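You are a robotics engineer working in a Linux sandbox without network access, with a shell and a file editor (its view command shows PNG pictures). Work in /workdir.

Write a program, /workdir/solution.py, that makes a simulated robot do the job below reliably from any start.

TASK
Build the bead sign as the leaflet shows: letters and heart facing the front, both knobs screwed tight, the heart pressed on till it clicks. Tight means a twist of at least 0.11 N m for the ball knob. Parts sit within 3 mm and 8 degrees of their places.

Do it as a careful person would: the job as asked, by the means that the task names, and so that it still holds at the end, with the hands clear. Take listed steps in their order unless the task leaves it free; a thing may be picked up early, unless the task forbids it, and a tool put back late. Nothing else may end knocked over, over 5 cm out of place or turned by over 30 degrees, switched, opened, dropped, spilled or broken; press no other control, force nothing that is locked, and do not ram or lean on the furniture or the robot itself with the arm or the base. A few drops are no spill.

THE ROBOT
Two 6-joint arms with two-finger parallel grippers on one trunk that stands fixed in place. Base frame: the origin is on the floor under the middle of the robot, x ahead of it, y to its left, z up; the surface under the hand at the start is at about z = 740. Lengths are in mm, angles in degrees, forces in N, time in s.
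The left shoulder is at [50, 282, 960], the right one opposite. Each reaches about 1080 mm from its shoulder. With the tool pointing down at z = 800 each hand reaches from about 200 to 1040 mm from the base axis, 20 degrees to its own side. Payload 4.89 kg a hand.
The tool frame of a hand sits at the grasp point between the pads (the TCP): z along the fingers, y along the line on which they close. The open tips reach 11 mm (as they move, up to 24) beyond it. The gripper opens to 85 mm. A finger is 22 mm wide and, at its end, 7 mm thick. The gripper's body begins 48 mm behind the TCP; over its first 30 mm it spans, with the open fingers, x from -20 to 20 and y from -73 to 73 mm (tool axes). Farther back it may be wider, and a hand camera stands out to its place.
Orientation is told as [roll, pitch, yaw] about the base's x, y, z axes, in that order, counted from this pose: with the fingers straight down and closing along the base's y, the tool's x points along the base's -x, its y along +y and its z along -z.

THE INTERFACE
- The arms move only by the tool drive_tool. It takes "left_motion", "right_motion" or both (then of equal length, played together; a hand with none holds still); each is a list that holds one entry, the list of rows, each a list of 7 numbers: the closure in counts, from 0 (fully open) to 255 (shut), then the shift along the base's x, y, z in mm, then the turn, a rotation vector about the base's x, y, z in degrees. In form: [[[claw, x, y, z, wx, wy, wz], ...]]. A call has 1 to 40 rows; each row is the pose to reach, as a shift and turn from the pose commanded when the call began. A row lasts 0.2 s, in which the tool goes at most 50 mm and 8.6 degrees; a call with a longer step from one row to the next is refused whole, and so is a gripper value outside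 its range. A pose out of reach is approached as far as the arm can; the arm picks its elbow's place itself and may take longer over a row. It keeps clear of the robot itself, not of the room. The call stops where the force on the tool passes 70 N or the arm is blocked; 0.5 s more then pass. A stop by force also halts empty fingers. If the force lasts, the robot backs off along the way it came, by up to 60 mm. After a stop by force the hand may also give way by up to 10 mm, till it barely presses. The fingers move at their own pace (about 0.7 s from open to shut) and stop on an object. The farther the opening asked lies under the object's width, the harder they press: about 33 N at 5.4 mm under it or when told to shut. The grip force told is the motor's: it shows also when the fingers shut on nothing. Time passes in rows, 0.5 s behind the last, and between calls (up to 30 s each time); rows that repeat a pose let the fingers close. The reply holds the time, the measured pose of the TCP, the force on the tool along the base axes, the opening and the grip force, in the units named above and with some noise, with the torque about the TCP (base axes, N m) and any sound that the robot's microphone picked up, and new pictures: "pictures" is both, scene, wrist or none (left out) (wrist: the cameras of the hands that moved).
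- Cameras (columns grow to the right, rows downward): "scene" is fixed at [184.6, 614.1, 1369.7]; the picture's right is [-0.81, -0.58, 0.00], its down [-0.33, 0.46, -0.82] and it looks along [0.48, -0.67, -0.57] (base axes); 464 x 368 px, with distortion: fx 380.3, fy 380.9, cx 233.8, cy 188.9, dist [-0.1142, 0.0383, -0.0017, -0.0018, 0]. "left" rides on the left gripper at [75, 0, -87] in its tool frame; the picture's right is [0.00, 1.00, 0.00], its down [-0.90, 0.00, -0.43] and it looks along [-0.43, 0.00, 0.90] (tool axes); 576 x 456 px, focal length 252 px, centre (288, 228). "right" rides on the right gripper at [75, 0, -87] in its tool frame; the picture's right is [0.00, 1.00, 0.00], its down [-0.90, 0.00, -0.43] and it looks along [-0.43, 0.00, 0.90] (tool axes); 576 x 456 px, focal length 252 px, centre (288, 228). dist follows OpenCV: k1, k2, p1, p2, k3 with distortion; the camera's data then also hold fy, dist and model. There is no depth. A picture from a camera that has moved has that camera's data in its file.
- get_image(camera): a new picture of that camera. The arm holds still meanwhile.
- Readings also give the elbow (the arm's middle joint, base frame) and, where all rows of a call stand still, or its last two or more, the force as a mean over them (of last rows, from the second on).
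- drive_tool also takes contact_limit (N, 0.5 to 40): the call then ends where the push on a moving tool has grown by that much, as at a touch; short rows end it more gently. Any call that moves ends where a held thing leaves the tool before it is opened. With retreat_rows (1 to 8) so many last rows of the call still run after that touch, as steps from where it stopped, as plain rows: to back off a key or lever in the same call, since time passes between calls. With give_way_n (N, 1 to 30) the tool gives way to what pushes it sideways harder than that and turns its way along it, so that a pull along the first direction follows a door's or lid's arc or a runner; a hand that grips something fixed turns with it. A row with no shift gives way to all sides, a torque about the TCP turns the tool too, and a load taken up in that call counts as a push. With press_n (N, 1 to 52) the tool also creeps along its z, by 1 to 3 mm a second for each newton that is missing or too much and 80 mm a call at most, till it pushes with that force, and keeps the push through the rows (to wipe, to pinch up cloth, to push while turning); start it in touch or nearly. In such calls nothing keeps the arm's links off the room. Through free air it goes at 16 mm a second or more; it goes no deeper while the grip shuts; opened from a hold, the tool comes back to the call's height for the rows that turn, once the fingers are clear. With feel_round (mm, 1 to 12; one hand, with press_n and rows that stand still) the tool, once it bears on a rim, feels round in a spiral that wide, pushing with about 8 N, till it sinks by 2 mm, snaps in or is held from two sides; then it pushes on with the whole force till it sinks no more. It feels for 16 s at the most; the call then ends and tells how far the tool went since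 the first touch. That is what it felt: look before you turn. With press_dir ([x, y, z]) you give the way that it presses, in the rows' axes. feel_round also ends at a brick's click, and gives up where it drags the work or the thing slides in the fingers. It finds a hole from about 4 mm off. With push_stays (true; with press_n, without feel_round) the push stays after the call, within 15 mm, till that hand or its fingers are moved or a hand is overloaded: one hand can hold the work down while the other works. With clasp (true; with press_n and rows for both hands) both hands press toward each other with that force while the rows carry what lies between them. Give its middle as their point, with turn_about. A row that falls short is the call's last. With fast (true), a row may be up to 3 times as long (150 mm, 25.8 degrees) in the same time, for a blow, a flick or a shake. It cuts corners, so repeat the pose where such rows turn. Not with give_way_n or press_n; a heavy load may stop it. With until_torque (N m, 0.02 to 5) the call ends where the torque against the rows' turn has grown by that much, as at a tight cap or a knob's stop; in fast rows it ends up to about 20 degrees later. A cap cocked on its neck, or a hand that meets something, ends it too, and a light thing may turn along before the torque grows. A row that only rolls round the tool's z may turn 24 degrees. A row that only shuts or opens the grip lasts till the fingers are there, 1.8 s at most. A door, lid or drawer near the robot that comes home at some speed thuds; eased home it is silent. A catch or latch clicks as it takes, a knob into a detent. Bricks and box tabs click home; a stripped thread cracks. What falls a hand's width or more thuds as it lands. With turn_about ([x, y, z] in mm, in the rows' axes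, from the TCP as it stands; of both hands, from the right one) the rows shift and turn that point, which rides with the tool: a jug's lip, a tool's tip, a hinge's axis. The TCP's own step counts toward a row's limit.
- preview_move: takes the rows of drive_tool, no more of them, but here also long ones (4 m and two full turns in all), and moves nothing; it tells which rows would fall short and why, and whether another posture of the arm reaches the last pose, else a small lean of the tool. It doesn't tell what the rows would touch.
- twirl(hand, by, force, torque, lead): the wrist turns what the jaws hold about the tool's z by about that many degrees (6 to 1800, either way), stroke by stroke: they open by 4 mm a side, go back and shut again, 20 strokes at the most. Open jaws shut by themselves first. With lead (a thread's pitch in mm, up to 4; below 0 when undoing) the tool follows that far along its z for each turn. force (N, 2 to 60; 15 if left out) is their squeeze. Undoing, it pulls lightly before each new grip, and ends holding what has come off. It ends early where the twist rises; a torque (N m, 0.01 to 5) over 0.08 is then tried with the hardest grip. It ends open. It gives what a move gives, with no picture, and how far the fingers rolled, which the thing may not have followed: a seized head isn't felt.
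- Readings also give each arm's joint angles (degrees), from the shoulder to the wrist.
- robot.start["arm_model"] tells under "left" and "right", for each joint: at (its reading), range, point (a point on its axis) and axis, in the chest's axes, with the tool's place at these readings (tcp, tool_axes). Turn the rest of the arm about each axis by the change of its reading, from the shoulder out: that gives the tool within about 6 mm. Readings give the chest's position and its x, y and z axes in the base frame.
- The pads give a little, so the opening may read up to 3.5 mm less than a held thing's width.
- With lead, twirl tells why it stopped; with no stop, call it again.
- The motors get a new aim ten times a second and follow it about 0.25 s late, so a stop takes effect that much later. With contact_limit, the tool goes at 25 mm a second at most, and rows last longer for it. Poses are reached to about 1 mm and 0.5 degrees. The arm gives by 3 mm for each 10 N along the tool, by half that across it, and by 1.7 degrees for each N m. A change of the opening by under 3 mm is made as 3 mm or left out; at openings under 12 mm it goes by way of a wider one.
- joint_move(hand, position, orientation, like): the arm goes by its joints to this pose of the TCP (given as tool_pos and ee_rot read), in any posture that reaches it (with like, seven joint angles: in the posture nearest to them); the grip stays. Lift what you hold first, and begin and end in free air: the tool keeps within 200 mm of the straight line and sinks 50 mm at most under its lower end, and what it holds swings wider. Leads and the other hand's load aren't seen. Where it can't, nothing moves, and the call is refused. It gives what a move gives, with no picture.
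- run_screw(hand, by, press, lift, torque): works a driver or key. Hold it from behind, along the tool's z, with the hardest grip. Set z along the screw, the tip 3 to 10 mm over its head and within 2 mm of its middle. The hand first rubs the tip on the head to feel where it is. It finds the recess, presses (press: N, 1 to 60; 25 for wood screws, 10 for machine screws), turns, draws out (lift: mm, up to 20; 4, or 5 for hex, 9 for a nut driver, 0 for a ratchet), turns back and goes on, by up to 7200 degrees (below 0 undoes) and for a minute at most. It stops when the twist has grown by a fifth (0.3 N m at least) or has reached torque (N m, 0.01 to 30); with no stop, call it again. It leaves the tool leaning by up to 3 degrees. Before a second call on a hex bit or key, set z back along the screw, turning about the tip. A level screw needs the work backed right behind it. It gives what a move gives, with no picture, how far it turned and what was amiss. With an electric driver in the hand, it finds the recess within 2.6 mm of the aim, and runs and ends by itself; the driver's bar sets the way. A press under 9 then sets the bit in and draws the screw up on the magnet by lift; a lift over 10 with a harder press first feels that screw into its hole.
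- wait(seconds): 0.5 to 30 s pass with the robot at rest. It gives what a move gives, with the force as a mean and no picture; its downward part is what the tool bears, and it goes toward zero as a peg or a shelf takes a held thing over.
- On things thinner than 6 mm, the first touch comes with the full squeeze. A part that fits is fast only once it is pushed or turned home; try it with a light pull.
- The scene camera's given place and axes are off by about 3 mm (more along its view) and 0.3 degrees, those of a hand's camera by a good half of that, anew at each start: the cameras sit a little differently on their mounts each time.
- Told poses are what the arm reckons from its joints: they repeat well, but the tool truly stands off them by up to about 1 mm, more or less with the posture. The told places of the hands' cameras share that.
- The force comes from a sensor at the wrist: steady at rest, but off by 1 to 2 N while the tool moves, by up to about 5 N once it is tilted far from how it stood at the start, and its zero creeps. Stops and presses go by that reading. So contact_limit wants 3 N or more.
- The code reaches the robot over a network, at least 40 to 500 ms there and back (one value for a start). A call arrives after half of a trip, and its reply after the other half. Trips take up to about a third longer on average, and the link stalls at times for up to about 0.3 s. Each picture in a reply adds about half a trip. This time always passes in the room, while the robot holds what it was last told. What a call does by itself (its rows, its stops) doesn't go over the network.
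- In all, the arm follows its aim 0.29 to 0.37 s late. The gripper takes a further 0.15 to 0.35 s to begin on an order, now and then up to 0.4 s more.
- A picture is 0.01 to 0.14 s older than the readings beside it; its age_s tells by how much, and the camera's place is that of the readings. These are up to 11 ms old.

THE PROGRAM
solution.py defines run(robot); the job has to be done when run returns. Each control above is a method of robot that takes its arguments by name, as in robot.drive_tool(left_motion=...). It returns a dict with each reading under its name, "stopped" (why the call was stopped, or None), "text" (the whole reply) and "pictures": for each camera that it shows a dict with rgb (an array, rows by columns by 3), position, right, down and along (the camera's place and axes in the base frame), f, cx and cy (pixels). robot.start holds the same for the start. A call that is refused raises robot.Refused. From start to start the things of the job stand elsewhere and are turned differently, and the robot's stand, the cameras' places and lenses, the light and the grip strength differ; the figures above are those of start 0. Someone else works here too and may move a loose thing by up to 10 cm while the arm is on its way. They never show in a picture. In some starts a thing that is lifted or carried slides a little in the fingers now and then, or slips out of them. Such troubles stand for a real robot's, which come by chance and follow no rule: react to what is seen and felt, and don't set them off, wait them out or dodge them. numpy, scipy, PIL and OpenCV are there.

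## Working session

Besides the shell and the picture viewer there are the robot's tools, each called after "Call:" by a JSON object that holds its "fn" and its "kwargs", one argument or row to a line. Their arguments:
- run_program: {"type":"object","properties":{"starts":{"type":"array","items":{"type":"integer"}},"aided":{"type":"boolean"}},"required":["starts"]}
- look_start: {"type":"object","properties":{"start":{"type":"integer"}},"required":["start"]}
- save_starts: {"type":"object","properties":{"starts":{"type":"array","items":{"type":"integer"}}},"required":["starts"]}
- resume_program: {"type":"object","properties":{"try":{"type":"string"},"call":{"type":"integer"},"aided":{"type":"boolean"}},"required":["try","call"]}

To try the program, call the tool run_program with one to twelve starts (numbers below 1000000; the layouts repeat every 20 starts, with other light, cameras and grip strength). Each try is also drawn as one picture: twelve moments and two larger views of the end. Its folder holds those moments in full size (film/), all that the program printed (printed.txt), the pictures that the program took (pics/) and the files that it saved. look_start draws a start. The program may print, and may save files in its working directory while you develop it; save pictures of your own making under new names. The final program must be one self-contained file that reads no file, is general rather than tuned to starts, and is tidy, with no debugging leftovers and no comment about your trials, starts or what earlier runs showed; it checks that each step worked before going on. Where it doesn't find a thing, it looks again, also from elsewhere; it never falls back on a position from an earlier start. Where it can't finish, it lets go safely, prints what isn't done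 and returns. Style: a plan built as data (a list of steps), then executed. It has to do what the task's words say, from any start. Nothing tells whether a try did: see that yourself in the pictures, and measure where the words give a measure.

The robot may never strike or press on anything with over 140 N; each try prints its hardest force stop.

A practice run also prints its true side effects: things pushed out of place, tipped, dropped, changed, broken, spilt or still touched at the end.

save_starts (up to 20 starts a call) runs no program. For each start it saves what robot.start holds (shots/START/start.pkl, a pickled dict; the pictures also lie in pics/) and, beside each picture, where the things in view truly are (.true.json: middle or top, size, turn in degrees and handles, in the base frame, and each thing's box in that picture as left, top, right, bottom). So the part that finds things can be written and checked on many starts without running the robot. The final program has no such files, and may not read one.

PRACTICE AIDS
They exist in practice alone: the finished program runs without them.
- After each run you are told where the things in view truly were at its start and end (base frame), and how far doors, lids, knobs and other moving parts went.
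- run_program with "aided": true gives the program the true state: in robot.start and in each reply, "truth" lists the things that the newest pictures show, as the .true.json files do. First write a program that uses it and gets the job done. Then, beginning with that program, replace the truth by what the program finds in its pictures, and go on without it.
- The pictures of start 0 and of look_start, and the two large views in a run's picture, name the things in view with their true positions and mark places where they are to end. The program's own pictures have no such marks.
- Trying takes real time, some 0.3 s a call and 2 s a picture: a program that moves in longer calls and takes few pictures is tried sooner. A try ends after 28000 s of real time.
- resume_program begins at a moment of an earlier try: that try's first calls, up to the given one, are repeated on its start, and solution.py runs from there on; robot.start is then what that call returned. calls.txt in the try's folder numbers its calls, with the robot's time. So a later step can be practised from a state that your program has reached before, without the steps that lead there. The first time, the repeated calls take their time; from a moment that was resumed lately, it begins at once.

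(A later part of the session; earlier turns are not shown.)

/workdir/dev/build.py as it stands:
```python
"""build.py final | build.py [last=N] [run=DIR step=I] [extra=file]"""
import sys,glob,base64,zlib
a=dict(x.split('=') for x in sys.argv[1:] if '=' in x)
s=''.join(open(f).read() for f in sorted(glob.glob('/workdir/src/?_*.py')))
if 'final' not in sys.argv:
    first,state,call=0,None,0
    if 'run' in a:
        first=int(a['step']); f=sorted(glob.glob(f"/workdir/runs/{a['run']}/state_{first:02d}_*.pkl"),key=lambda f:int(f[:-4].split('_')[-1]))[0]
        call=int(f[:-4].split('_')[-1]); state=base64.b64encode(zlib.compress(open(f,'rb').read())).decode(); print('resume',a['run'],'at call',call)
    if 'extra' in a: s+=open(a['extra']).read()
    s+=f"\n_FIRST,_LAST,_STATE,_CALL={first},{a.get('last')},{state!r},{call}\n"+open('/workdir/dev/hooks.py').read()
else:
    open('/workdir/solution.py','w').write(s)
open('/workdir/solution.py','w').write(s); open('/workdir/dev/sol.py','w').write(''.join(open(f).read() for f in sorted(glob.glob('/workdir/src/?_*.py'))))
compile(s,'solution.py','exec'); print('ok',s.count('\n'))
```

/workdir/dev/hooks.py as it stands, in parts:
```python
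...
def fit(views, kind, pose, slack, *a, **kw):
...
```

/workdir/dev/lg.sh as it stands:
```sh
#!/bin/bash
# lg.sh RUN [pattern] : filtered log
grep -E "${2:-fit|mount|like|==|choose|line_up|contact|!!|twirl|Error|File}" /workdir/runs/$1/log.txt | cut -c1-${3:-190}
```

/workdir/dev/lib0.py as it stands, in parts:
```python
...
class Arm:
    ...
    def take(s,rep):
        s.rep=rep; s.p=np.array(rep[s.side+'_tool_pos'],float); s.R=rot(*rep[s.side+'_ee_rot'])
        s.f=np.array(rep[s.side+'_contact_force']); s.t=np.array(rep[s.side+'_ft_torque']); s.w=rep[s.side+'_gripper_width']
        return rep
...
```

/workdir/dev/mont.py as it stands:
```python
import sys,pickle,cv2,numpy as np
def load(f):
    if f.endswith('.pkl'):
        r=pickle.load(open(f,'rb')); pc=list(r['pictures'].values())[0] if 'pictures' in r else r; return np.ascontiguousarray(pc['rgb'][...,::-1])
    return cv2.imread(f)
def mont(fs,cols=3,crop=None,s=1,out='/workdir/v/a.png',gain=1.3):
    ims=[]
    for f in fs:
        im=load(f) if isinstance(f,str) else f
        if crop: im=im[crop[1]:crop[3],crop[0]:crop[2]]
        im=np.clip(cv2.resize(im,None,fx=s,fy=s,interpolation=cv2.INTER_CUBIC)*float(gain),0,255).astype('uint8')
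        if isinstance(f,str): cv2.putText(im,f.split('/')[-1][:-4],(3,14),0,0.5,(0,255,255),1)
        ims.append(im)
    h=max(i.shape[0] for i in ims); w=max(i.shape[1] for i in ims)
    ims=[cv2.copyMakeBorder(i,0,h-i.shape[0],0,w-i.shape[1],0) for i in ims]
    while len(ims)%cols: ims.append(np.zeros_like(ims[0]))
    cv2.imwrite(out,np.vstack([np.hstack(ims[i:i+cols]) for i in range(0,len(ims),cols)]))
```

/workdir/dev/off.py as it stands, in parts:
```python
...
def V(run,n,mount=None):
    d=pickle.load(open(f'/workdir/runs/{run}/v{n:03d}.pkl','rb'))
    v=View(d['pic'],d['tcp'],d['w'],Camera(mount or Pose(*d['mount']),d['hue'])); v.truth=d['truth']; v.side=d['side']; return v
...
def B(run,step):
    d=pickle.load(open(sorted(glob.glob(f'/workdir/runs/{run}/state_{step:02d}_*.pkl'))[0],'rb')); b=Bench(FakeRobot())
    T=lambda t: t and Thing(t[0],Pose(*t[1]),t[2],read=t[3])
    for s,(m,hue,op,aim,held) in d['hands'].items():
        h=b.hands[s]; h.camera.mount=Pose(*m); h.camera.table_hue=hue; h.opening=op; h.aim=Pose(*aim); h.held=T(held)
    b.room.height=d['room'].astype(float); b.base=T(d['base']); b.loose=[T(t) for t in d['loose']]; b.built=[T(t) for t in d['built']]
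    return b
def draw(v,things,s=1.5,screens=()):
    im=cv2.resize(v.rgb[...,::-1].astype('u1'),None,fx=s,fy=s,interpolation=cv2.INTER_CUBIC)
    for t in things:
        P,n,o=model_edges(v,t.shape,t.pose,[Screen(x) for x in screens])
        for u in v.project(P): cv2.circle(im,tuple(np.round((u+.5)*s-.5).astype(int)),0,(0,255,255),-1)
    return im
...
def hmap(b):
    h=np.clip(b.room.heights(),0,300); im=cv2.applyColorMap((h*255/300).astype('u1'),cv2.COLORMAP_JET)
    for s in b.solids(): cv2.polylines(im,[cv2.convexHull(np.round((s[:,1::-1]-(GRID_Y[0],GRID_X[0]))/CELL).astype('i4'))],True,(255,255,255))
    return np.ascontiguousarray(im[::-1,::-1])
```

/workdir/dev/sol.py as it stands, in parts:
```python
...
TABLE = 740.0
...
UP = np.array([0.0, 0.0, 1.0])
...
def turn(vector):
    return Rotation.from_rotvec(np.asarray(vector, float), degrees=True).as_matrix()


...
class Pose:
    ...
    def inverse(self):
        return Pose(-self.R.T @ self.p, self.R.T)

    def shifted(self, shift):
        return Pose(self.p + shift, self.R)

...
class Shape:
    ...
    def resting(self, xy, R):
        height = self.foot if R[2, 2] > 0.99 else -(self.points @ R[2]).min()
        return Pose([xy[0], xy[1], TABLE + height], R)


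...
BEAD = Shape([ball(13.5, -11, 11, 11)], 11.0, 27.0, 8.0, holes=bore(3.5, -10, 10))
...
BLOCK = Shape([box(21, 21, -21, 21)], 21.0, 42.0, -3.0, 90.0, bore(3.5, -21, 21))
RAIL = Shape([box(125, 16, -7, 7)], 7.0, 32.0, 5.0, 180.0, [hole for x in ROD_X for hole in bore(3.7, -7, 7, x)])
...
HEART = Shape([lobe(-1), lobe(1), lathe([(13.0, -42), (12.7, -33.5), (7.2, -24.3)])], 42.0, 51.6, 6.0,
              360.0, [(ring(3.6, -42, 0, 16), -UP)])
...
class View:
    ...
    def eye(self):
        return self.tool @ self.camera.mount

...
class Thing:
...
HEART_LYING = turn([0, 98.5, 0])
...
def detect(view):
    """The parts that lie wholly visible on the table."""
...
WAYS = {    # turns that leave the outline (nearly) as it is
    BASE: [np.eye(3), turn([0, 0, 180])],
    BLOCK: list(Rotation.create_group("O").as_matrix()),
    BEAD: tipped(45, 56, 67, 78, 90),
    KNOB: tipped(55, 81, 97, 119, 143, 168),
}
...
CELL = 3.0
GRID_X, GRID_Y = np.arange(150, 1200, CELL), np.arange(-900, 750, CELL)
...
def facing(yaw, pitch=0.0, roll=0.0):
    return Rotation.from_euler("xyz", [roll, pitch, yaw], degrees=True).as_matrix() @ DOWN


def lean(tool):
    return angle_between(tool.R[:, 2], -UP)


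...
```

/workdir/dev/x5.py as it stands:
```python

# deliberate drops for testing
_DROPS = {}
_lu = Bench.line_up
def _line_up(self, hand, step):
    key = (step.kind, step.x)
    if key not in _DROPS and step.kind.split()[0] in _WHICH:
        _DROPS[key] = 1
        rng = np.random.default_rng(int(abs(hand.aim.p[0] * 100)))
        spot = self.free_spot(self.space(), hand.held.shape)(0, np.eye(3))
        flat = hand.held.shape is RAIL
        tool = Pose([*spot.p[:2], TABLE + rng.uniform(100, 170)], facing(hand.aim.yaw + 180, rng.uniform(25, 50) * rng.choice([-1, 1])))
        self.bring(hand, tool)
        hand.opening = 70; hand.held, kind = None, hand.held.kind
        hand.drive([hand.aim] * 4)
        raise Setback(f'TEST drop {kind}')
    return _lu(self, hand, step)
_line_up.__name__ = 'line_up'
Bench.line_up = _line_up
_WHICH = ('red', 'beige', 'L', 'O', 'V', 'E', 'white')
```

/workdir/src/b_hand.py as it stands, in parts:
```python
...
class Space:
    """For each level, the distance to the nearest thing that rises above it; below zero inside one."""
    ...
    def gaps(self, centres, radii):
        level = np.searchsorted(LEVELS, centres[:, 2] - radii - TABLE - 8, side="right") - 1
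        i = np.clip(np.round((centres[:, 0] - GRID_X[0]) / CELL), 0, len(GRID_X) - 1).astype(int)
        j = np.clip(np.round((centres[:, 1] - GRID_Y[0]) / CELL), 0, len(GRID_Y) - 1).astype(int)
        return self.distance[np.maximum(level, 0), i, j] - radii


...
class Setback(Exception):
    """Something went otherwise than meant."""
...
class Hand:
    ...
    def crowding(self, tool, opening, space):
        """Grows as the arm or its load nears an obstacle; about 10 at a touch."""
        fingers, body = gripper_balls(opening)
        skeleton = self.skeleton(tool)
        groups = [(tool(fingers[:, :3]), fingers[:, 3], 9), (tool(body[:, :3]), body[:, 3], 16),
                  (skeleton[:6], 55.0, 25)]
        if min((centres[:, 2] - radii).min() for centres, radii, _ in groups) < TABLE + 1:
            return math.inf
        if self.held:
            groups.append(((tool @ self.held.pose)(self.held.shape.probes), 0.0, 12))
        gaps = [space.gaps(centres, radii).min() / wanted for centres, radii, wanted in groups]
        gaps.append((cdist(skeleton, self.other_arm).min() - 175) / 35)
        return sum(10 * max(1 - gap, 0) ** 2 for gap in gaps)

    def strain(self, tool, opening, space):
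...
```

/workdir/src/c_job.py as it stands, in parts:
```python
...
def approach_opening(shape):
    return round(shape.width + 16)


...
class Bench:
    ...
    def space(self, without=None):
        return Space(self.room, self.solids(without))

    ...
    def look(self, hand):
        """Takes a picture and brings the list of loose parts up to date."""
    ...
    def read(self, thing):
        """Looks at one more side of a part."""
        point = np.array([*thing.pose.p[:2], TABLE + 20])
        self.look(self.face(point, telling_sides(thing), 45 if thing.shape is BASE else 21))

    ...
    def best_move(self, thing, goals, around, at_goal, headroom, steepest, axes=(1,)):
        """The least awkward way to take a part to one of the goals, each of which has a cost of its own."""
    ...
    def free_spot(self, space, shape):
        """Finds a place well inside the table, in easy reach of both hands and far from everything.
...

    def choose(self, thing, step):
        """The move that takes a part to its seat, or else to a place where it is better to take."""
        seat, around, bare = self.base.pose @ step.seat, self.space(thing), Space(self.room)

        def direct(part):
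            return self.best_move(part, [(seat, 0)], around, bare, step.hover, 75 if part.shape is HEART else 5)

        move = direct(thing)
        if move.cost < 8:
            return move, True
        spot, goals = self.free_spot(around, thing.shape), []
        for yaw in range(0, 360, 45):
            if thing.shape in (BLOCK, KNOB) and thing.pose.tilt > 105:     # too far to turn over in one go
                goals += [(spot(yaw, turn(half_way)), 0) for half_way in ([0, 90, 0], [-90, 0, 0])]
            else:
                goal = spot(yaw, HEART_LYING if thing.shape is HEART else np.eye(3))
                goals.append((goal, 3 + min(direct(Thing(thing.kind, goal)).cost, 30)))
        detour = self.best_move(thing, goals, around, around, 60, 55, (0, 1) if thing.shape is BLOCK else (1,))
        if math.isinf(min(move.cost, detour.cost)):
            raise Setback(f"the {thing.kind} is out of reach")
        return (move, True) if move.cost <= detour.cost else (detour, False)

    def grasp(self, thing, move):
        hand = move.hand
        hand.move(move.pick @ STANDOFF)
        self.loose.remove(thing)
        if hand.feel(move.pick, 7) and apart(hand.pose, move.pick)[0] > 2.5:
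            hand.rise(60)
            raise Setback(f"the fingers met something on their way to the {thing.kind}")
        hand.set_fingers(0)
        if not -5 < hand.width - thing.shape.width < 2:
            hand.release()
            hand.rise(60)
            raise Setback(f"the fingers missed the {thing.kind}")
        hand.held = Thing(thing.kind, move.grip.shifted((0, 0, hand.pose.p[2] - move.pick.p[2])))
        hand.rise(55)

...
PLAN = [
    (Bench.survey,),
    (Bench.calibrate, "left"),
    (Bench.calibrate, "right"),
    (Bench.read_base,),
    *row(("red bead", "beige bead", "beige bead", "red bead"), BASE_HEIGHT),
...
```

```bash
cd /workdir
dev/lg.sh 022_start9 "choose|!!|== step [89]" 200 | sed -n '/L block/,$p' | head -30; echo; dev/lg.sh 022_start9 "choose.*bead" 100 | awk '{print $2,$(NF-9),$0}' | grep -oE "(red|beige) bead .*" | cut -c1-62 | paste - - | head; echo; dev/lg.sh 022_start10 "choose.*block|!!|TRUE held L|SLID" 160 | sed -n '/L block/,$p' | head -14; grep -B3 "TEST drop O" runs/022_start10/log.txt | cut -c1-200
```

```text
== step 8 thread (Seat(kind='L block', x=-99.0, z=60.0, tip=147.0, yaw=0.0),) call 267 t591
  choose L block [484.2 242.1 760.9] r[  0.    0.  158.7] cost 1.3 left pick [484.2 242.1 786.3] r[  0.    0.  -21.3] direct True
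  choose L block [484.3 242.1 760.8] r[ -0.    0.  158.5] cost 0.8 left pick [484.3 242.1 786.2] r[  0.    0.  -21.5] direct True
!! SETBACK TEST drop L block
== step 8 thread (Seat(kind='L block', x=-99.0, z=60.0, tip=147.0, yaw=0.0),) call 288 t632
  choose L block [434.1 193.9 760.8] r[162.1  90.  -52.3] cost 55.3 right pick [420.7 203.  780.9] r[  0.   50.  145.6] direct False
   !! PREVIEW right hand would fall short: row 6, 7, 8, 9, 10 (row 6: the arm would meet the other arm; short by 31.0 mm and 8.0 degrees; no clear posture reaches the last pose from here; it does with
   !! PREVIEW right hand would fall short: row 6, 7, 8, 9, 10 (row 6: the arm would meet the other arm; short by 42.0 mm and 10.0 degrees; no clear posture reaches the last pose from here; it does wit
   !! PREVIEW right hand would fall short: row 6, 7, 8, 9, 10 (row 6: the arm would meet the other arm; short by 61.0 mm and 13.0 degrees; no clear posture reaches the last pose from here; it does wit
!! SETBACK the right arm has no way there
== step 8 thread (Seat(kind='L block', x=-99.0, z=60.0, tip=147.0, yaw=0.0),) call 306 t667
  choose L block [433.4 193.9 760.9] r[-22.8  90.  123.1] cost 54.1 right pick [420.  203.  781.1] r[ -0.  -50.  -34.1] direct False
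   !! PREVIEW right hand would fall short: row 4, 5, 6, 7 (row 4: the arm would meet the other arm; short by 69.0 mm and 15.0 degrees; no clear posture reaches the last pose from here; it does with th
   !! PREVIEW right hand would fall short: row 4, 5, 6, 7 (row 4: the arm would meet the other arm; short by 59.0 mm and 16.0 degrees; no clear posture reaches the last pose from here; it does with th
   !! PREVIEW right hand would fall short: row 5, 6, 7, 8 (row 5: the arm would meet the other arm; short by 74.0 mm and 16.0 degrees; no clear posture reaches the last pose from here; it does with th
   !! PREVIEW right hand would fall short: row 6, 7, 8, 9 (row 6: the arm would meet the other arm; short by 74.0 mm and 16.0 degrees; no clear posture reaches the last pose from here; it does with th
!! SETBACK the right arm has no way there
== step 8 thread (Seat(kind='L block', x=-99.0, z=60.0, tip=147.0, yaw=0.0),) call 316 t677
!! SETBACK the L block is out of reach
== step 8 thread (Seat(kind='L block', x=-99.0, z=60.0, tip=147.0, yaw=0.0),) call 320 t683
!! SETBACK the L block is out of reach

red bead [ 380.3 -136.8  751. ] r[-0.  -0.   2.3] cost 0.7 rig	red bead [ 381.3 -138.1  750.9] r[0. 0. 0.] cost 0.3 right pic
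red bead [459.7 152.5 751. ] r[ 0.  -0.  -1.9] cost 0.6 left p	red bead [460.9 151.8 753.3] r[   0.   45. -130.] cost 5.1 lef
red bead [460.7 151.9 753.3] r[   0.   45. -130.] cost 5.0 lef	red bead [429. 123. 751.] r[ 0.  0. 90.] cost 0.7 left pick [4
red bead [428.7 123.7 750.9] r[-0.  0.  0.] cost 0.3 left pick	beige bead [ 737.2 -122.   751. ] r[-0.   0.  -0.7] cost 0.8 r
beige bead [ 737.6 -122.7  751. ] r[-0. -0.  0.] cost 0.3 righ	beige bead [423.  123.4 751. ] r[ 0.  -0.   7.6] cost 0.7 left
beige bead [424.4 122.4 753.5] r[ -0.  78. -10.] cost 8.9 righ	beige bead [424.4 122.7 753.4] r[ -0.  78. -10.] cost 8.1 righ
beige bead [435. 120. 751.] r[0. 0. 0.] cost 0.6 left pick [43	beige bead [434.8 119.9 751. ] r[-0. -0.  0.] cost 0.3 left pi
beige bead [ 579.8 -403.3  751. ] r[ 0. -0.  6.] cost 0.7 righ	beige bead [ 583.5 -400.3  751. ] r[-0. -0. -0.] cost 0.4 righ
beige bead [380.5 124.7 751. ] r[0. 0. 5.] cost 0.6 left pick 	beige bead [381.5 124.2 750.9] r[-0. -0. -0.] cost 0.3 left pi
red bead [ 526.  -318.4  751. ] r[-0.  -0.  -0.9] cost 0.7 rig	red bead [ 528.4 -318.6  750.9] r[ 0.  0. -0.] cost 0.4 right 

  choose L block [614.4 157.9 761.1] r[ -0.   -0.  106.8] cost 1.7 right pick [614.4 157.9 786.5] r[  0.    0.  106.8] direct True
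  choose L block [613.2 158.  760.8] r[ -0.    0.  106.7] cost 1.3 right pick [613.2 158.  786.1] r[  0.    0.  106.7] direct True
!! SETBACK TEST drop L block
   !! PREVIEW right hand would fall short: row 2, 3, 4, 5, 6 (row 2: joint 3 at its end (1 is at the shoulder); short by 18.0 mm and 10.0 degrees; another postu
   !! PREVIEW right hand would fall short: row 3, 4, 5, 6, 7, 8 (row 3: joint 3 at its end (1 is at the shoulder); short by 21.0 mm and 12.0 degrees; another po
  choose L block [559.9  47.7 761. ] r[ 0.  -0.  34.4] cost 1.2 left pick [559.9  47.7 786.3] r[ 0.   0.  34.4] direct True
  choose L block [560.3  46.9 761.1] r[ 0.  -0.  34.7] cost 0.6 left pick [560.3  46.9 786.5] r[ 0.   0.  34.7] direct True
   TRUE held L block d[0.1, 0.3, 4.8] tilt 0 yaw -88.0 w42.0
   SLID L block [-0.6  0.   4.1] [-0.1  0.6  0.1]
  choose O block [849.2 -16.3 761.1] r[   0.    -0.  -103.6] cost 2.4 right pick [849.2 -16.3 786.4] r[ 0.   0.  76.4] direct True
  choose O block [849.6 -15.4 761.3] r[   0.     0.  -103.8] cost 1.4 right pick [849.6 -15.4 786.7] r[ 0.   0.  76.2] direct True
!! SETBACK TEST drop O block
!! SETBACK no O block is to be seen
!! SETBACK no O block is to be seen
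   #297 t598 drive r n3  p[849.4 -15.6 841.8] r[-0.1  0.  76.5] F[-0.3 -0.4  0.2] Tz-0.010 w42.0 
   #299 t602 drive r n19  p[566.9 129.4 854. ] r[-0.2 35.5 76.3] F[-0.1 -1.1  0.8] Tz-0.040 w42.0 
   #300 t604 drive r n4  p[567.  129.4 854. ] r[-0.1 35.5 76.3] F[-0.1 -1.1  0.8] Tz-0.040 w70.0 heard: thud
!! SETBACK TEST drop O block
```

```bash
cd /workdir; cat > /tmp/k.py <<'E'
import sys; sys.path.insert(0,'/workdir/dev')
from off import *
b=B('022_start10',9); im=hmap(b); s=b.free_spot(b.space(),BLOCK)(0,np.eye(3)).p; print(s, [GRID_X[(b.room.height[:,int((y-GRID_Y[0])/CELL)]==0).argmax()] for y in (-200,0,130,250)])
n=int([l for l in open('/workdir/runs/022_start10/log.txt').read().split('TEST drop O')[1].split('\n') if 'view' in l][0].split()[1])
ims=[im]+[cv2.resize(V('022_start10',k).rgb[...,::-1].astype('u1'),(442,350)) for k in (n,n+1)]
cv2.imwrite('/workdir/v/a.png',np.hstack(ims))
E
python3 /tmp/k.py
```

```text
[567. 120. 767.] [np.float64(486.0), np.float64(483.0), np.float64(483.0), np.float64(486.0)]
```

View /workdir/v/a.png

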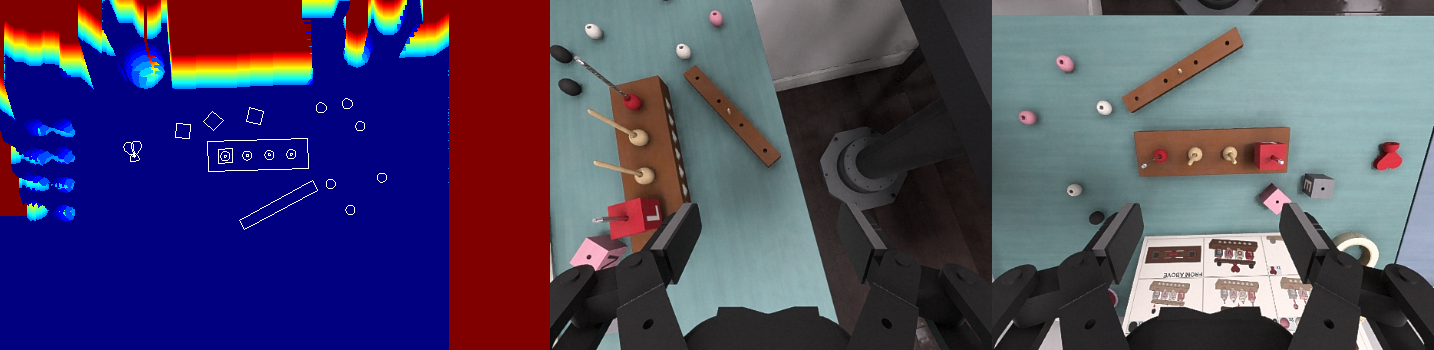

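```bash
cd /workdir; python3 - <<'E'
s=open('src/c_job.py').read()
def rep(a,b):
    global s
    assert s.count(a)==1,(s.count(a),a); s=s.replace(a,b)
def between(a,b,new):
    global s
    i=s.index(a); j=s.index(b,i); s=s[:i]+new+s[j:]
between("    def choose(self","    def grasp(",'''    def choose(self, thing, step):
        """The move that takes a part to its seat, or else to a place where it is better to take.

        A part that has tipped over is stood up there, if need be in several goes.
        """
        shape, seat = thing.shape, self.base.pose @ step.seat
        around, bare = self.space(thing), Space(self.room)

        def direct(part):
            return self.best_move(part, [(seat, 0)], around, bare, step.hover, 75 if shape is HEART else 5)

        def relay(part, goals):
            return self.best_move(part, goals, around, around, 60, 55, (0, 1) if shape is BLOCK else (1,))

        def priced(ways, onward):
            goals = [spot(yaw, R) for yaw in range(0, 360, 45) for R in ways]
            return [(goal, 3 + min(onward(Thing(thing.kind, goal)).cost, 30)) for goal in goals]

        move = direct(thing)
        if move.cost < 8:
            return move, True
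        spot = self.free_spot(around, shape)
        standing = priced([HEART_LYING if shape is HEART else np.eye(3)], direct)
        detour = relay(thing, standing)
        if detour.cost > 18 and shape in WAYS and thing.pose.tilt > 10:
            ways = [thing.pose.R, turn([0, 90, 0]), turn([-90, 0, 0])]
            half_way = relay(thing, priced(ways, lambda part: relay(part, standing)))
            detour = min(detour, half_way, key=lambda move: move.cost)
        if math.isinf(min(move.cost, detour.cost)):
            raise Setback(f"the {thing.kind} is out of reach")
        return (move, True) if move.cost <= detour.cost else (detour, False)

''')
open('src/c_job.py','w').write(s)
s=open('src/b_hand.py').read()
rep('''        if min((centres[:, 2] - radii).min() for centres, radii, _ in groups) < TABLE + 1:
            return math.inf
''','''        to_other_arm = cdist(skeleton, self.other_arm).min() - 165
        if to_other_arm < 0 or min((centres[:, 2] - radii).min() for centres, radii, _ in groups) < TABLE + 1:
            return math.inf
''')
rep('''        gaps.append((cdist(skeleton, self.other_arm).min() - 175) / 35)
        return sum(10 * max(1 - gap, 0) ** 2 for gap in gaps)
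''','''        return sum(10 * max(1 - gap, 0) ** 2 for gap in [*gaps, to_other_arm / 45])
''')
open('src/b_hand.py','w').write(s)
E
python3 dev/build.py; cat > dev/tchoose.py <<'E'
"""kinematic dry run: how many moves to mount a part lying any way at random free places"""
import sys,time; sys.path.insert(0,'/workdir/dev')
from off import *
rng=np.random.default_rng(int(sys.argv[1])); S={}; t0=time.time()
for run in sorted(glob.glob('/workdir/runs/020_*')):
    r=run.split('/')[-1]
    for i in (5,9,13,16,17,19):
        if not glob.glob(run+f'/state_{i:02d}_*'): continue
        for rep in range(2):
            b=B(r,i); st=PLAN[i][1]; t=[x for x in b.loose if x.kind==st.kind][0]; sp=b.space(t); sz=np.linalg.norm(t.shape.points[:,:2],axis=1).max()
            for _ in range(3000):
                xy=rng.uniform([380,-450],[880,380]); ij=((xy-(GRID_X[0],GRID_Y[0]))/CELL).astype(int)
                R=turn([0,0,rng.uniform(0,360)])@(WAYS[t.shape][rng.integers(len(WAYS[t.shape]))] if t.shape in WAYS else HEART_LYING if t.shape is HEART else np.eye(3))
                t.pose=t.shape.resting(xy,R)
                if b.room.height[ij[0],ij[1]]==0 and sp.gaps(t.pose(t.shape.probes)*(1,1,0)+TABLE*UP,0).min()>10: break
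            out=f'{r[-1]} {st.kind} {xy.round()} t{t.pose.tilt:.0f}:'; ok=False; worst=0
            for n in range(6):
                try: m,d=b.choose(t,st)
                except Setback as e: out+=' '+str(e); break
                sp=b.space(t); c=m.hand.crowding(m.pick,approach_opening(t.shape),sp); worst=max(worst,c)
                out+=f' {m.hand.side[0]}{m.cost:.0f}/{c:.0f}'
                if d: ok=True; break
                t.pose=t.shape.resting(m.goal.p,m.goal.R)
            S.setdefault((st.kind.split()[-1],n if ok else 'fail'),[]).append(1)
            if not ok or n>2 or worst>9: print(out)
print({k:len(v) for k,v in sorted(S.items(),key=str)},time.time()-t0)
E
python3 dev/tchoose.py 0 & python3 dev/tchoose.py 1 > /tmp/o1; wait; cat /tmp/o1; nproc
```

```text
ok 1734
1 beige bead [745.   1.] t56: r27/17 l8/1 l1/0
1 O block [ 745. -304.] t180: r34/0 l20/0 r10/0 l1/0
2 white bead [854. -68.] t67: r65/54 l7/0 l1/0
2 knob [ 859. -327.] t168: r34/0 l18/0 l10/0 r1/0
6 beige bead [786. 104.] t90: l16/0 l16/0 l16/0 l16/0 l16/0 l17/0
6 O block [843. 171.] t180: l34/0 l20/0 l11/0 r1/0
7 beige bead [ 731. -206.] t67: r24/12 l8/0 l1/0
7 heart [775.  12.] t98: r25/14 r6/0
9 beige bead [503.  27.] t45: r27/21 l1/0
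{('bead', 'fail'): 1, ('bead', 1): 14, ('bead', 2): 7, ('block', 0): 1, ('block', 1): 4, ('block', 2): 5, ('block', 3): 2, ('heart', 0): 6, ('heart', 1): 2, ('knob', 1): 5, ('knob', 2): 4, ('knob', 3): 1, ('rail', 0): 10} 111.82346653938293
1 beige bead [636. 339.] t90: l23/0 r22/0 l12/0 l1/0
1 beige bead [742.  -1.] t90: l21/0 r20/0 l13/1 l1/0
2 knob [ 630. -386.] t119: r15/0 l14/0 l10/0 r1/0
3 heart [418. 349.] t98: l23/11 r6/0
6 beige bead [857. 211.] t90: l16/0 l16/0 l16/0 l16/0 l16/0 l17/0
6 white bead [750.  90.] t45: l18/13 l1/0
{('bead', 'fail'): 1, ('bead', 1): 14, ('bead', 2): 5, ('bead', 3): 2, ('block', 0): 3, ('block', 1): 3, ('block', 2): 6, ('heart', 0): 3, ('heart', 1): 5, ('knob', 1): 6, ('knob', 2): 3, ('knob', 3): 1, ('rail', 0): 10} 112.69360160827637
2
```

```bash
cd /workdir; python3 - <<'E'
s=open('src/c_job.py').read()
def rep(a,b):
    global s
    assert s.count(a)==1,(s.count(a),a); s=s.replace(a,b)
def between(a,b,new):
    global s
    i=s.index(a); j=s.index(b,i); s=s[:i]+new+s[j:]
rep('''            return [(goal, 3 + min(onward(Thing(thing.kind, goal)).cost, 30)) for goal in goals]
''','''            return [(goal, 3 + min(onward(Thing(thing.kind, goal.shifted(-6 * UP))).cost, 30)) for goal in goals]
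''')
between("        detour = relay(thing, standing)","    def grasp(",'''        options = [move, relay(thing, standing)]
        if options[1].cost > 18 and shape in WAYS and thing.pose.tilt > 10:
            ways = [thing.pose.R, turn([0, 90, 0]), turn([-90, 0, 0])]
            options.append(relay(thing, priced(ways, lambda part: relay(part, standing))))
            if not shape.period:    # any grip will do to get a round part out into the open
                extra = 15 if around.gaps(thing.pose.p[None], 0.0)[0] < 40 else 60
                options.append(relay(Thing(thing.kind, Pose(thing.pose.p)), [(goal, extra) for goal, _ in standing]))
        best = min(options, key=lambda option: option.cost)
        if math.isinf(best.cost):
            raise Setback(f"the {thing.kind} is out of reach")
        return best, best is move

''')
open('src/c_job.py','w').write(s)
s=open('dev/tchoose.py').read()
s=s.replace("t.pose=t.shape.resting(m.goal.p,m.goal.R)","t.pose=t.shape.resting(m.goal.p,(m.goal@m.grip.inverse()@m.pick.inverse()@t.pose).R if not t.shape.period and abs(m.goal.tilt-t.pose.tilt)>20 and abs(lean(m.pick)-lean(m.goal@m.grip.inverse()))<1 and lean(m.pick)<15 else m.goal.R)\n                if not t.shape.period and t.pose.tilt>10: t.pose.R=min(WAYS[t.shape],key=lambda w:-abs(w[:,2]@t.pose.R[:,2]) if t.shape is BEAD else -w[:,2]@t.pose.R[:,2])").replace("(5,9,13,16,17,19)","(5,6,9,13,17)")
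open('dev/tchoose.py','w').write(s)
E
python3 dev/build.py; python3 dev/tchoose.py 0 & python3 dev/tchoose.py 1 > /tmp/o1; wait; cat /tmp/o1
```

```text
ok 1737
2 beige bead [695. 320.] t67: l22/9 r8/0 r1/0
3 white bead [ 563. -385.] t45: r18/12 r1/0
7 beige bead [ 651. -357.] t45: r18/11 l1/0
{('bead', 0): 2, ('bead', 1): 24, ('bead', 2): 8, ('block', 0): 4, ('block', 1): 3, ('block', 2): 5, ('knob', 1): 5, ('knob', 2): 5} 127.04386448860168
1 knob [840. 236.] t55: l30/19 l1/0
2 knob [867.  69.] t119: l17/0 l15/0 r12/0 r1/0
6 knob [703. 336.] t168: l19/0 r14/0 r12/0 r1/0
{('bead', 1): 23, ('bead', 2): 11, ('block', 0): 2, ('block', 1): 5, ('block', 2): 5, ('knob', 1): 5, ('knob', 2): 3, ('knob', 3): 2} 164.48142886161804
```

```bash
cd /workdir; sed -i 's/options\[1\].cost > 18/options[1].cost > 14/; s/extra = 15 if/extra = 10 if/' src/c_job.py; python3 - <<'E'
s=open('dev/x5.py').read()
s=s.replace("spot = self.free_spot(self.space(), hand.held.shape)(0, np.eye(3))","""x, y = np.meshgrid(GRID_X, GRID_Y, indexing='ij'); sp = self.space()
        inland = CELL * cv2.distanceTransform((self.room.height == 0).astype(np.uint8), cv2.DIST_L2, 5)
        worth = np.minimum(inland, 150) + 2 * np.minimum(sp.distance[0], 130 if hand.held.shape is RAIL else 60) - np.hypot(x - 600, y - 150 * hand.outward) / 6 + rng.random(x.shape) * 10
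        spot = Pose([x.flat[worth.argmax()], y.flat[worth.argmax()], 0])""")
s=s.replace("rng.uniform(100, 170)], facing(hand.aim.yaw + 180, rng.uniform(25, 50) * rng.choice([-1, 1])))","rng.uniform(110, 170)], facing(hand.aim.yaw + 180, rng.uniform(5, 15) if flat else rng.uniform(30, 48) * rng.choice([-1, 1])))")
s=s.replace("('red', 'beige', 'L', 'O', 'V', 'E', 'white')","('L', 'O', 'V', 'E', 'rail', 'knob', 'heart')")
open('dev/x5.py','w').write(s)
E
python3 dev/build.py extra=dev/x5.py
```

```text
ok 1760
```

Call:
{"fn": "run_program", "kwargs": {
  "starts": [12,14,15],
  "aided": true
}}

```text
start 12: the program ran to its end; ended at 1542 s after 769 calls; force stops 0; side effects: none; picture: runs/023_start12/film.png
truly, at the start (base frame, mm): sign base middle [689.0, -47.0, 814.0], turned -101.0 degrees; red sign bead middle [571.0, -232.0, 751.0], turned -116.0 degrees; beige sign bead middle [638.0, -419.0, 751.0], turned -100.0 degrees; beige sign bead middle [821.0, -132.0, 751.0], turned -89.0 degrees; red sign bead middle [651.0, -292.0, 751.0], turned -92.0 degrees; pink sign bead middle [591.0, -392.0, 751.0], turned -81.0 degrees; white sign bead middle [703.0, -256.0, 751.0], turned -67.0 degrees; white sign bead middle [816.0, -304.0, 751.0], turned -70.0 degrees; pink sign bead middle [645.0, -358.0, 751.0], turned -33.0 degrees; red letter block middle [738.0, 252.0, 761.0], turned 19.0 degrees; white letter block middle [767.0, 340.0, 761.0], turned 177.0 degrees; pink letter block middle [543.0, 331.0, 761.0], turned 160.0 degrees; grey letter block middle [502.0, 148.0, 761.0], turned 21.0 degrees; top rail middle [569.0, -57.0, 754.0], turned 97.0 degrees; ball knob middle [865.0, -241.0, 754.0], turned -90.0 degrees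; ball knob middle [738.0, -381.0, 754.0], turned -120.0 degrees
truly, at the end (base frame, mm): sign base middle [689.0, -47.0, 814.0], turned -101.0 degrees; beige sign bead middle [683.0, -80.0, 789.0], turned -10.0 degrees; beige sign bead middle [695.0, -15.0, 789.0], turned -45.0 degrees; red sign bead middle [670.0, -144.0, 789.0], turned -57.0 degrees; pink sign bead middle [591.0, -392.0, 751.0], turned -81.0 degrees; white sign bead middle [703.0, -256.0, 751.0], turned -67.0 degrees; white sign bead middle [816.0, -304.0, 751.0], turned -70.0 degrees; pink sign bead middle [645.0, -358.0, 751.0], turned -33.0 degrees; red letter block middle [708.0, 50.0, 821.0], turned -101.0 degrees; white letter block middle [534.0, -273.0, 761.0], turned 37.0 degrees; pink letter block middle [543.0, 331.0, 761.0], turned 160.0 degrees; grey letter block middle [487.0, 147.0, 761.0], turned 21.0 degrees; top rail middle [569.0, -57.0, 754.0], turned 97.0 degrees; ball knob middle [865.0, -241.0, 754.0], turned -90.0 degrees; ball knob middle [738.0, -381.0, 754.0], turned -120.0 degrees; heart topper middle [612.0, 214.0, 750.0], turned 110.0 degrees
Setback: TEST drop L block
Setback: the O block could not be picked up
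Setback: the O block could not be picked up
Setback: TEST drop O block
Setback: the O block could not be picked up
Setback: the O block could not be picked up
Not done: thread O block; thread V block; thread E block; thread pink bead; thread white bead; thread white bead; thread pink bead; thread rail; screw on knob; screw on knob; set on heart; press home heart; clear hands
calls 769 clock 1541.4 cpu 123 taps 5

start 14: the program ran to its end; ended at 1018 s after 705 calls; force stops 0; side effects: none; picture: runs/023_start14/film.png
truly, at the start (base frame, mm): sign base middle [667.0, -88.0, 814.0], turned -98.0 degrees; red sign bead middle [582.0, -294.0, 751.0], turned -91.0 degrees; beige sign bead middle [767.0, -349.0, 751.0], turned 24.0 degrees; beige sign bead middle [782.0, -286.0, 751.0], turned -103.0 degrees; red sign bead middle [693.0, -302.0, 751.0], turned 79.0 degrees; pink sign bead middle [675.0, -433.0, 751.0], turned 43.0 degrees; white sign bead middle [629.0, -326.0, 751.0], turned -96.0 degrees; white sign bead middle [681.0, -379.0, 751.0], turned -75.0 degrees; pink sign bead middle [575.0, -341.0, 751.0], turned -87.0 degrees; red letter block middle [480.0, -35.0, 761.0], turned 84.0 degrees; white letter block middle [692.0, 157.0, 761.0], turned 94.0 degrees; pink letter block middle [680.0, 238.0, 761.0], turned 99.0 degrees; grey letter block middle [548.0, 257.0, 761.0], turned -137.0 degrees; top rail middle [504.0, -278.0, 754.0], turned 91.0 degrees; ball knob middle [833.0, -217.0, 754.0], turned -122.0 degrees; ball knob middle [757.0, -433.0, 754.0], turned -112.0 degrees
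truly, at the end (base frame, mm): sign base middle [667.0, -88.0, 814.0], turned -98.0 degrees; red sign bead middle [653.0, -187.0, 789.0], turned -100.0 degrees; beige sign bead middle [663.0, -121.0, 789.0], turned 64.0 degrees; beige sign bead middle [671.0, -55.0, 789.0], turned -89.0 degrees; red sign bead middle [681.0, 10.0, 789.0], turned 179.0 degrees; pink sign bead middle [675.0, -433.0, 751.0], turned 43.0 degrees; white sign bead middle [629.0, -326.0, 751.0], turned -96.0 degrees; white sign bead middle [681.0, -379.0, 751.0], turned -75.0 degrees; pink sign bead middle [575.0, -341.0, 751.0], turned -87.0 degrees; red letter block middle [680.0, 10.0, 821.0], turned -98.0 degrees; white letter block middle [589.0, 231.0, 761.0], turned -174.0 degrees; pink letter block middle [680.0, 238.0, 761.0], turned 99.0 degrees; grey letter block middle [545.0, 271.0, 761.0], turned -111.0 degrees; top rail middle [504.0, -278.0, 754.0], turned 91.0 degrees; ball knob middle [833.0, -217.0, 754.0], turned -122.0 degrees; ball knob middle [757.0, -433.0, 754.0], turned -112.0 degrees
Setback: TEST drop L block
Setback: TEST drop O block
Setback: the O block could not be picked up
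Setback: the O block could not be picked up
Setback: the O block could not be picked up
Setback: the O block could not be picked up
Not done: thread O block; thread V block; thread E block; thread pink bead; thread white bead; thread white bead; thread pink bead; thread rail; screw on knob; screw on knob; set on heart; press home heart; clear hands
calls 705 clock 1017.8 cpu 104 taps 8

start 15: the program ran to its end; ended at 3872 s after 1465 calls; force stops 0; side effects: none; picture: runs/023_start15/film.png
truly, at the start (base frame, mm): sign base middle [736.0, -88.0, 814.0], turned -82.0 degrees; red sign bead middle [555.0, -230.0, 751.0], turned -68.0 degrees; beige sign bead middle [737.0, -419.0, 751.0], turned 35.0 degrees; beige sign bead middle [735.0, -313.0, 751.0], turned -111.0 degrees; red sign bead middle [631.0, -274.0, 751.0], turned -61.0 degrees; pink sign bead middle [522.0, -409.0, 751.0], turned -107.0 degrees; white sign bead middle [789.0, -309.0, 751.0], turned -126.0 degrees; white sign bead middle [672.0, -342.0, 751.0], turned -65.0 degrees; pink sign bead middle [557.0, -306.0, 751.0], turned -102.0 degrees; red letter block middle [529.0, -22.0, 761.0], turned -18.0 degrees; white letter block middle [549.0, 113.0, 761.0], turned -24.0 degrees; pink letter block middle [579.0, 301.0, 761.0], turned -46.0 degrees; grey letter block middle [629.0, 127.0, 761.0], turned -64.0 degrees; top rail middle [618.0, -81.0, 754.0], turned -85.0 degrees; ball knob middle [843.0, -323.0, 754.0], turned -82.0 degrees; ball knob middle [808.0, -376.0, 754.0], turned -69.0 degrees
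truly, at the end (base frame, mm): sign base middle [736.0, -88.0, 814.0], turned -82.0 degrees; red sign bead middle [750.0, -186.0, 789.0], turned 26.0 degrees; beige sign bead middle [740.0, -121.0, 789.0], turned 158.0 degrees; beige sign bead middle [731.0, -55.0, 789.0], turned -2.0 degrees; red sign bead middle [721.0, 10.0, 789.0], turned 47.0 degrees; pink sign bead middle [522.0, -409.0, 751.0], turned -107.0 degrees; white sign bead middle [789.0, -309.0, 751.0], turned -126.0 degrees; white sign bead middle [672.0, -342.0, 751.0], turned -65.0 degrees; pink sign bead middle [557.0, -306.0, 751.0], turned -102.0 degrees; red letter block middle [722.0, 11.0, 821.0], turned -82.0 degrees; white letter block middle [673.0, 234.0, 761.0], turned 13.0 degrees; pink letter block middle [579.0, 301.0, 761.0], turned -46.0 degrees; grey letter block middle [629.0, 124.0, 761.0], turned -66.0 degrees; top rail middle [618.0, -81.0, 754.0], turned -85.0 degrees; ball knob middle [843.0, -323.0, 754.0], turned -82.0 degrees; ball knob middle [808.0, -376.0, 754.0], turned -69.0 degrees
slid red bead [1.4 8.9]
Setback: TEST drop L block
Setback: TEST drop O block
Setback: the O block could not be picked up
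Setback: the O block could not be picked up
Setback: the O block could not be picked up
Setback: the O block could not be picked up
Not done: thread O block; thread V block; thread E block; thread pink bead; thread white bead; thread white bead; thread pink bead; thread rail; screw on knob; screw on knob; set on heart; press home heart; clear hands
calls 1465 clock 3871.7 cpu 215 taps 18
```

```bash
cd /workdir; for r in 12 14 15; do echo "--- $r"; sed -n '/== step 9/,$p' runs/023_start$r/log.txt | grep -E "look|choose|!!" | sed -E 's/^ +look.*( O[^ ]*).*/\1/; s/^ +look.*/ -/; s/^ +choose O block (.*cost [0-9.]+ .).*direct (.).*/ [\1 \2]/' | tr -d '\n' | cut -c1-1100; echo; done
```

```text
--- 12
 - O6 O6 O6 O6 O6 O6 O6 O6 O6 O6 O6 O6 O6 O6 O6 O6 O6 O6 O6 O6 O6 O6 O6 O6 O6 O6 O6 O6 O6 O6 O6 O6 O6 O6 O6 O6 O4 O O24!! SETBACK the O block could not be picked up O24 O6 O4 - - O4 O4 - - - O4 O4 O4 O4 O4 O4 O4 O4 - O4 - O4 O4 O4 O4 O4 - O4 O4 - O4 O4 O4 O4 O4 O4 O4 O4 O4 O4 O4 O4!! SETBACK the O block could not be picked up O4 O4 O+ [[766.7 340.3 761. ] r[  0.  -0. 177.] cost 1.1 l T] O+ [[767.  340.8 761. ] r[ -0.   0. 177.] cost 0.7 l T]!! SETBACK TEST drop O block O4(t90) O4(t90) O+(t90) [[705.5 231.3 761.1] r[ 90.   -0.  172.5] cost 11.1 l F] O+(t90) [[705.6 231.2 761.1] r[90.   0.  -7.6] cost 16.7 l F] O+(t90) [[705.7 231.5 761.1] r[ 90.   -0.  172.5] cost 11.0 l F] O+(t90) [[705.6 231.1 761.1] r[90.   0.  -7.5] cost 16.4 l F] O+(t90) [[705.7 231.5 761.1] r[ 90.   -0.  172.5] cost 11.0 l F] O+(t90) [[705.5 231.2 761.1] r[90.   0.  -7.5] cost 16.7 l F] O+(t90) [[705.5 231.4 761. ] r[ 90.    0.  172.5] cost 11.0 l F] O+(t90) [[705.7 231.1 761.1] r[90.   0.  -7.5] cost 16.3 l F] O+(t90) [[705.6 231.3 761. ] r[ 90.   -0.  172.6] cost 11.0 l F] O+(t90) [[705.7 231.2 761. ]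 r[90.   

--- 14
 O+ [[691.7 157.3 761. ] r[ 0.   0.  93.6] cost 3.3 l T] O+ [[691.8 157.2 761.1] r[ 0.   0.  93.7] cost 3.1 l T]!! SETBACK TEST drop O block O12(t90) O6(t90) O6(t90) O6(t90) O6(t90) O6(t90) O6(t90) O6(t90) O6(t90) O6(t90) O6(t90) O6(t90) O6(t90) O6(t90) O6(t90) O6(t90) O6(t90) O6(t90) O6(t90) O6(t90) O6(t90) O6(t90) O6(t90) O6(t90) O6(t90) O6(t90) O6(t90) O6(t90) O6(t90) O6(t90) O6(t90) O6(t90) O6(t90) O6(t90) O6(t90) O6(t90) O6(t90) O6(t90) O6(t90) O6(t90) O6(t90) O6(t90)!! SETBACK the O block could not be picked up O6(t90) O6(t90) O6(t90) O6(t90) O6(t90) O6(t90) O6(t90) - - - O6(t90) - - - - - - - - - - - - - - - - - - - - - - - - - - - - O6(t90) - -!! SETBACK the O block could not be picked up - - - - - - - - - - - - - - - - - - - - - - - - - - - - - - - - - - - - - - - - - -!! SETBACK the O block could not be picked up - - - - - - - - - - - - - - - - - - - - - - - - - - - - - - - - - - - - - - - - - -!! SETBACK the O block could not be picked up

--- 15
 [[547.8 113.5 761.3] r[ -0.   0. -24.] cost 0.9 l T] O+ [[548.8 112.7 761.2] r[  0.   -0.  -23.9] cost 0.3 l T]!! SETBACK TEST drop O block O6(t90) O+(t90) [[707.2 183.9 761. ] r[ 32.2 -90.  -55.4] cost 14.8 l F] O+(t90) [[707.5 183.4 761. ] r[ 12.8  90.  -10.5] cost 15.1 l F] O6(t90) O4(t90) O+(t90) [[672.  233.9 761.1] r[ 89.5 -90.   21.9] cost 12.1 l F] - - - O6(t90) O4(t90) O+(t90) [[671.9 233.9 761. ] r[ 87.6 -90.   23.8] cost 12.1 l F] - - - O6(t90) O4(t90) O+(t90) [[672.2 234.4 761. ] r[  75.8   90.  -172.6] cost 11.4 l F] - - - O6(t90) O4(t90) O+(t90) [[672.  234.  760.9] r[ 71.7 -90.   39.8] cost 12.0 l F] - - - O6(t90) O4(t90) O+(t90) [[672. 234. 761.] r[ 87.9 -90.   23.4] cost 12.1 l F] - - - O6(t90) O4(t90) O+(t90) [[672.2 234.3 761. ] r[ 64.   90.  175.6] cost 11.6 l F] - - - O6(t90) O4(t90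) O+(t90) [[671.9 233.8 761. ] r[ 82.7 -90.   28.7] cost 12.1 l F] - - - O6(t90) O4(t90) O+(t90) [[672.4 234.  761.1] r[  89.    90.  -159.5] cost 11.5 l F] - - - O6(t90) O4(t90) O+(t90) [[672.2 233.9 761. ] r[  73.7   90.  -174.7] cost 11.5 l F] - - - O6(t90) O4(t90) O+(t90) [[672. 2
```

```bash
cd /workdir; cat > /tmp/k.py <<'E'
import sys,re; sys.path.insert(0,'/workdir/dev')
from off import *
def views(run,after):
    t=open(f'/workdir/runs/{run}/log.txt').read().split(after,1)[1]
    return [(int(a),b) for a,b in re.findall(r'view (\d+)\n(?:   fit.*\n)*  look(.*)',t)]
a=views('023_start12','== step 9'); b=views('023_start14','TEST drop O'); c=views('023_start15','TEST drop O')
print(a[:5],b[:5],c[:12])
ims=[]
for r,n in [('12',a[2][0]),('12',a[3][0]),('14',b[3][0]),('14',b[70][0]),('15',c[3][0]),('15',c[7][0])]:
    v=V('023_start'+r,n); im=draw(v,detect(v),0.8); cv2.putText(im,f'{r}/{n}',(3,14),0,.5,(0,255,255)); ims.append(im)
mont(ims,3,gain=1.1)
E
python3 /tmp/k.py | cut -c1-900
```

```text
[(40, ' knob heart E24 /11'), (41, ' O6 /11'), (42, ' O6 /11'), (43, ' O6 /11'), (44, ' O6 /11')] [(44, ' heart V4 O12(t90) E8 /11'), (45, ' rail pink+ knob+ white+ white+ pink+ knob+ heart V4 O6(t90) E6 /11'), (46, ' knob+ V4 O6(t90) E+ /11'), (47, ' knob+ V4 O6(t90) E+ /11'), (48, ' knob+ V4 O6(t90) E+ /11')] [(46, ' rail knob white+ white+ E+ heart O6(t90) /11'), (47, ' rail pink+ pink knob knob white+ white+ E+ heart V+ O+(t90) /11'), (48, ' E+ O+(t90) /11'), (49, ' E+ heart V+ O6(t90) /11'), (50, ' E+ heart V+ O4(t90) /11'), (51, ' rail E+ heart V+ O+(t90) /11'), (52, ' heart V+ E24 /11'), (53, ' rail pink+ pink knob knob white+ white+ heart E+ /10'), (54, ' rail pink+ pink knob knob white+ white+ E+ /10'), (55, ' rail pink+ pink knob knob white+ white+ heart V+ E+ O6(t90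) /11'), (56, ' heart V+ E+ O4(t90) /11'), (57, ' pink+ pink V+ E+ O+(t90) rail /11')]
```

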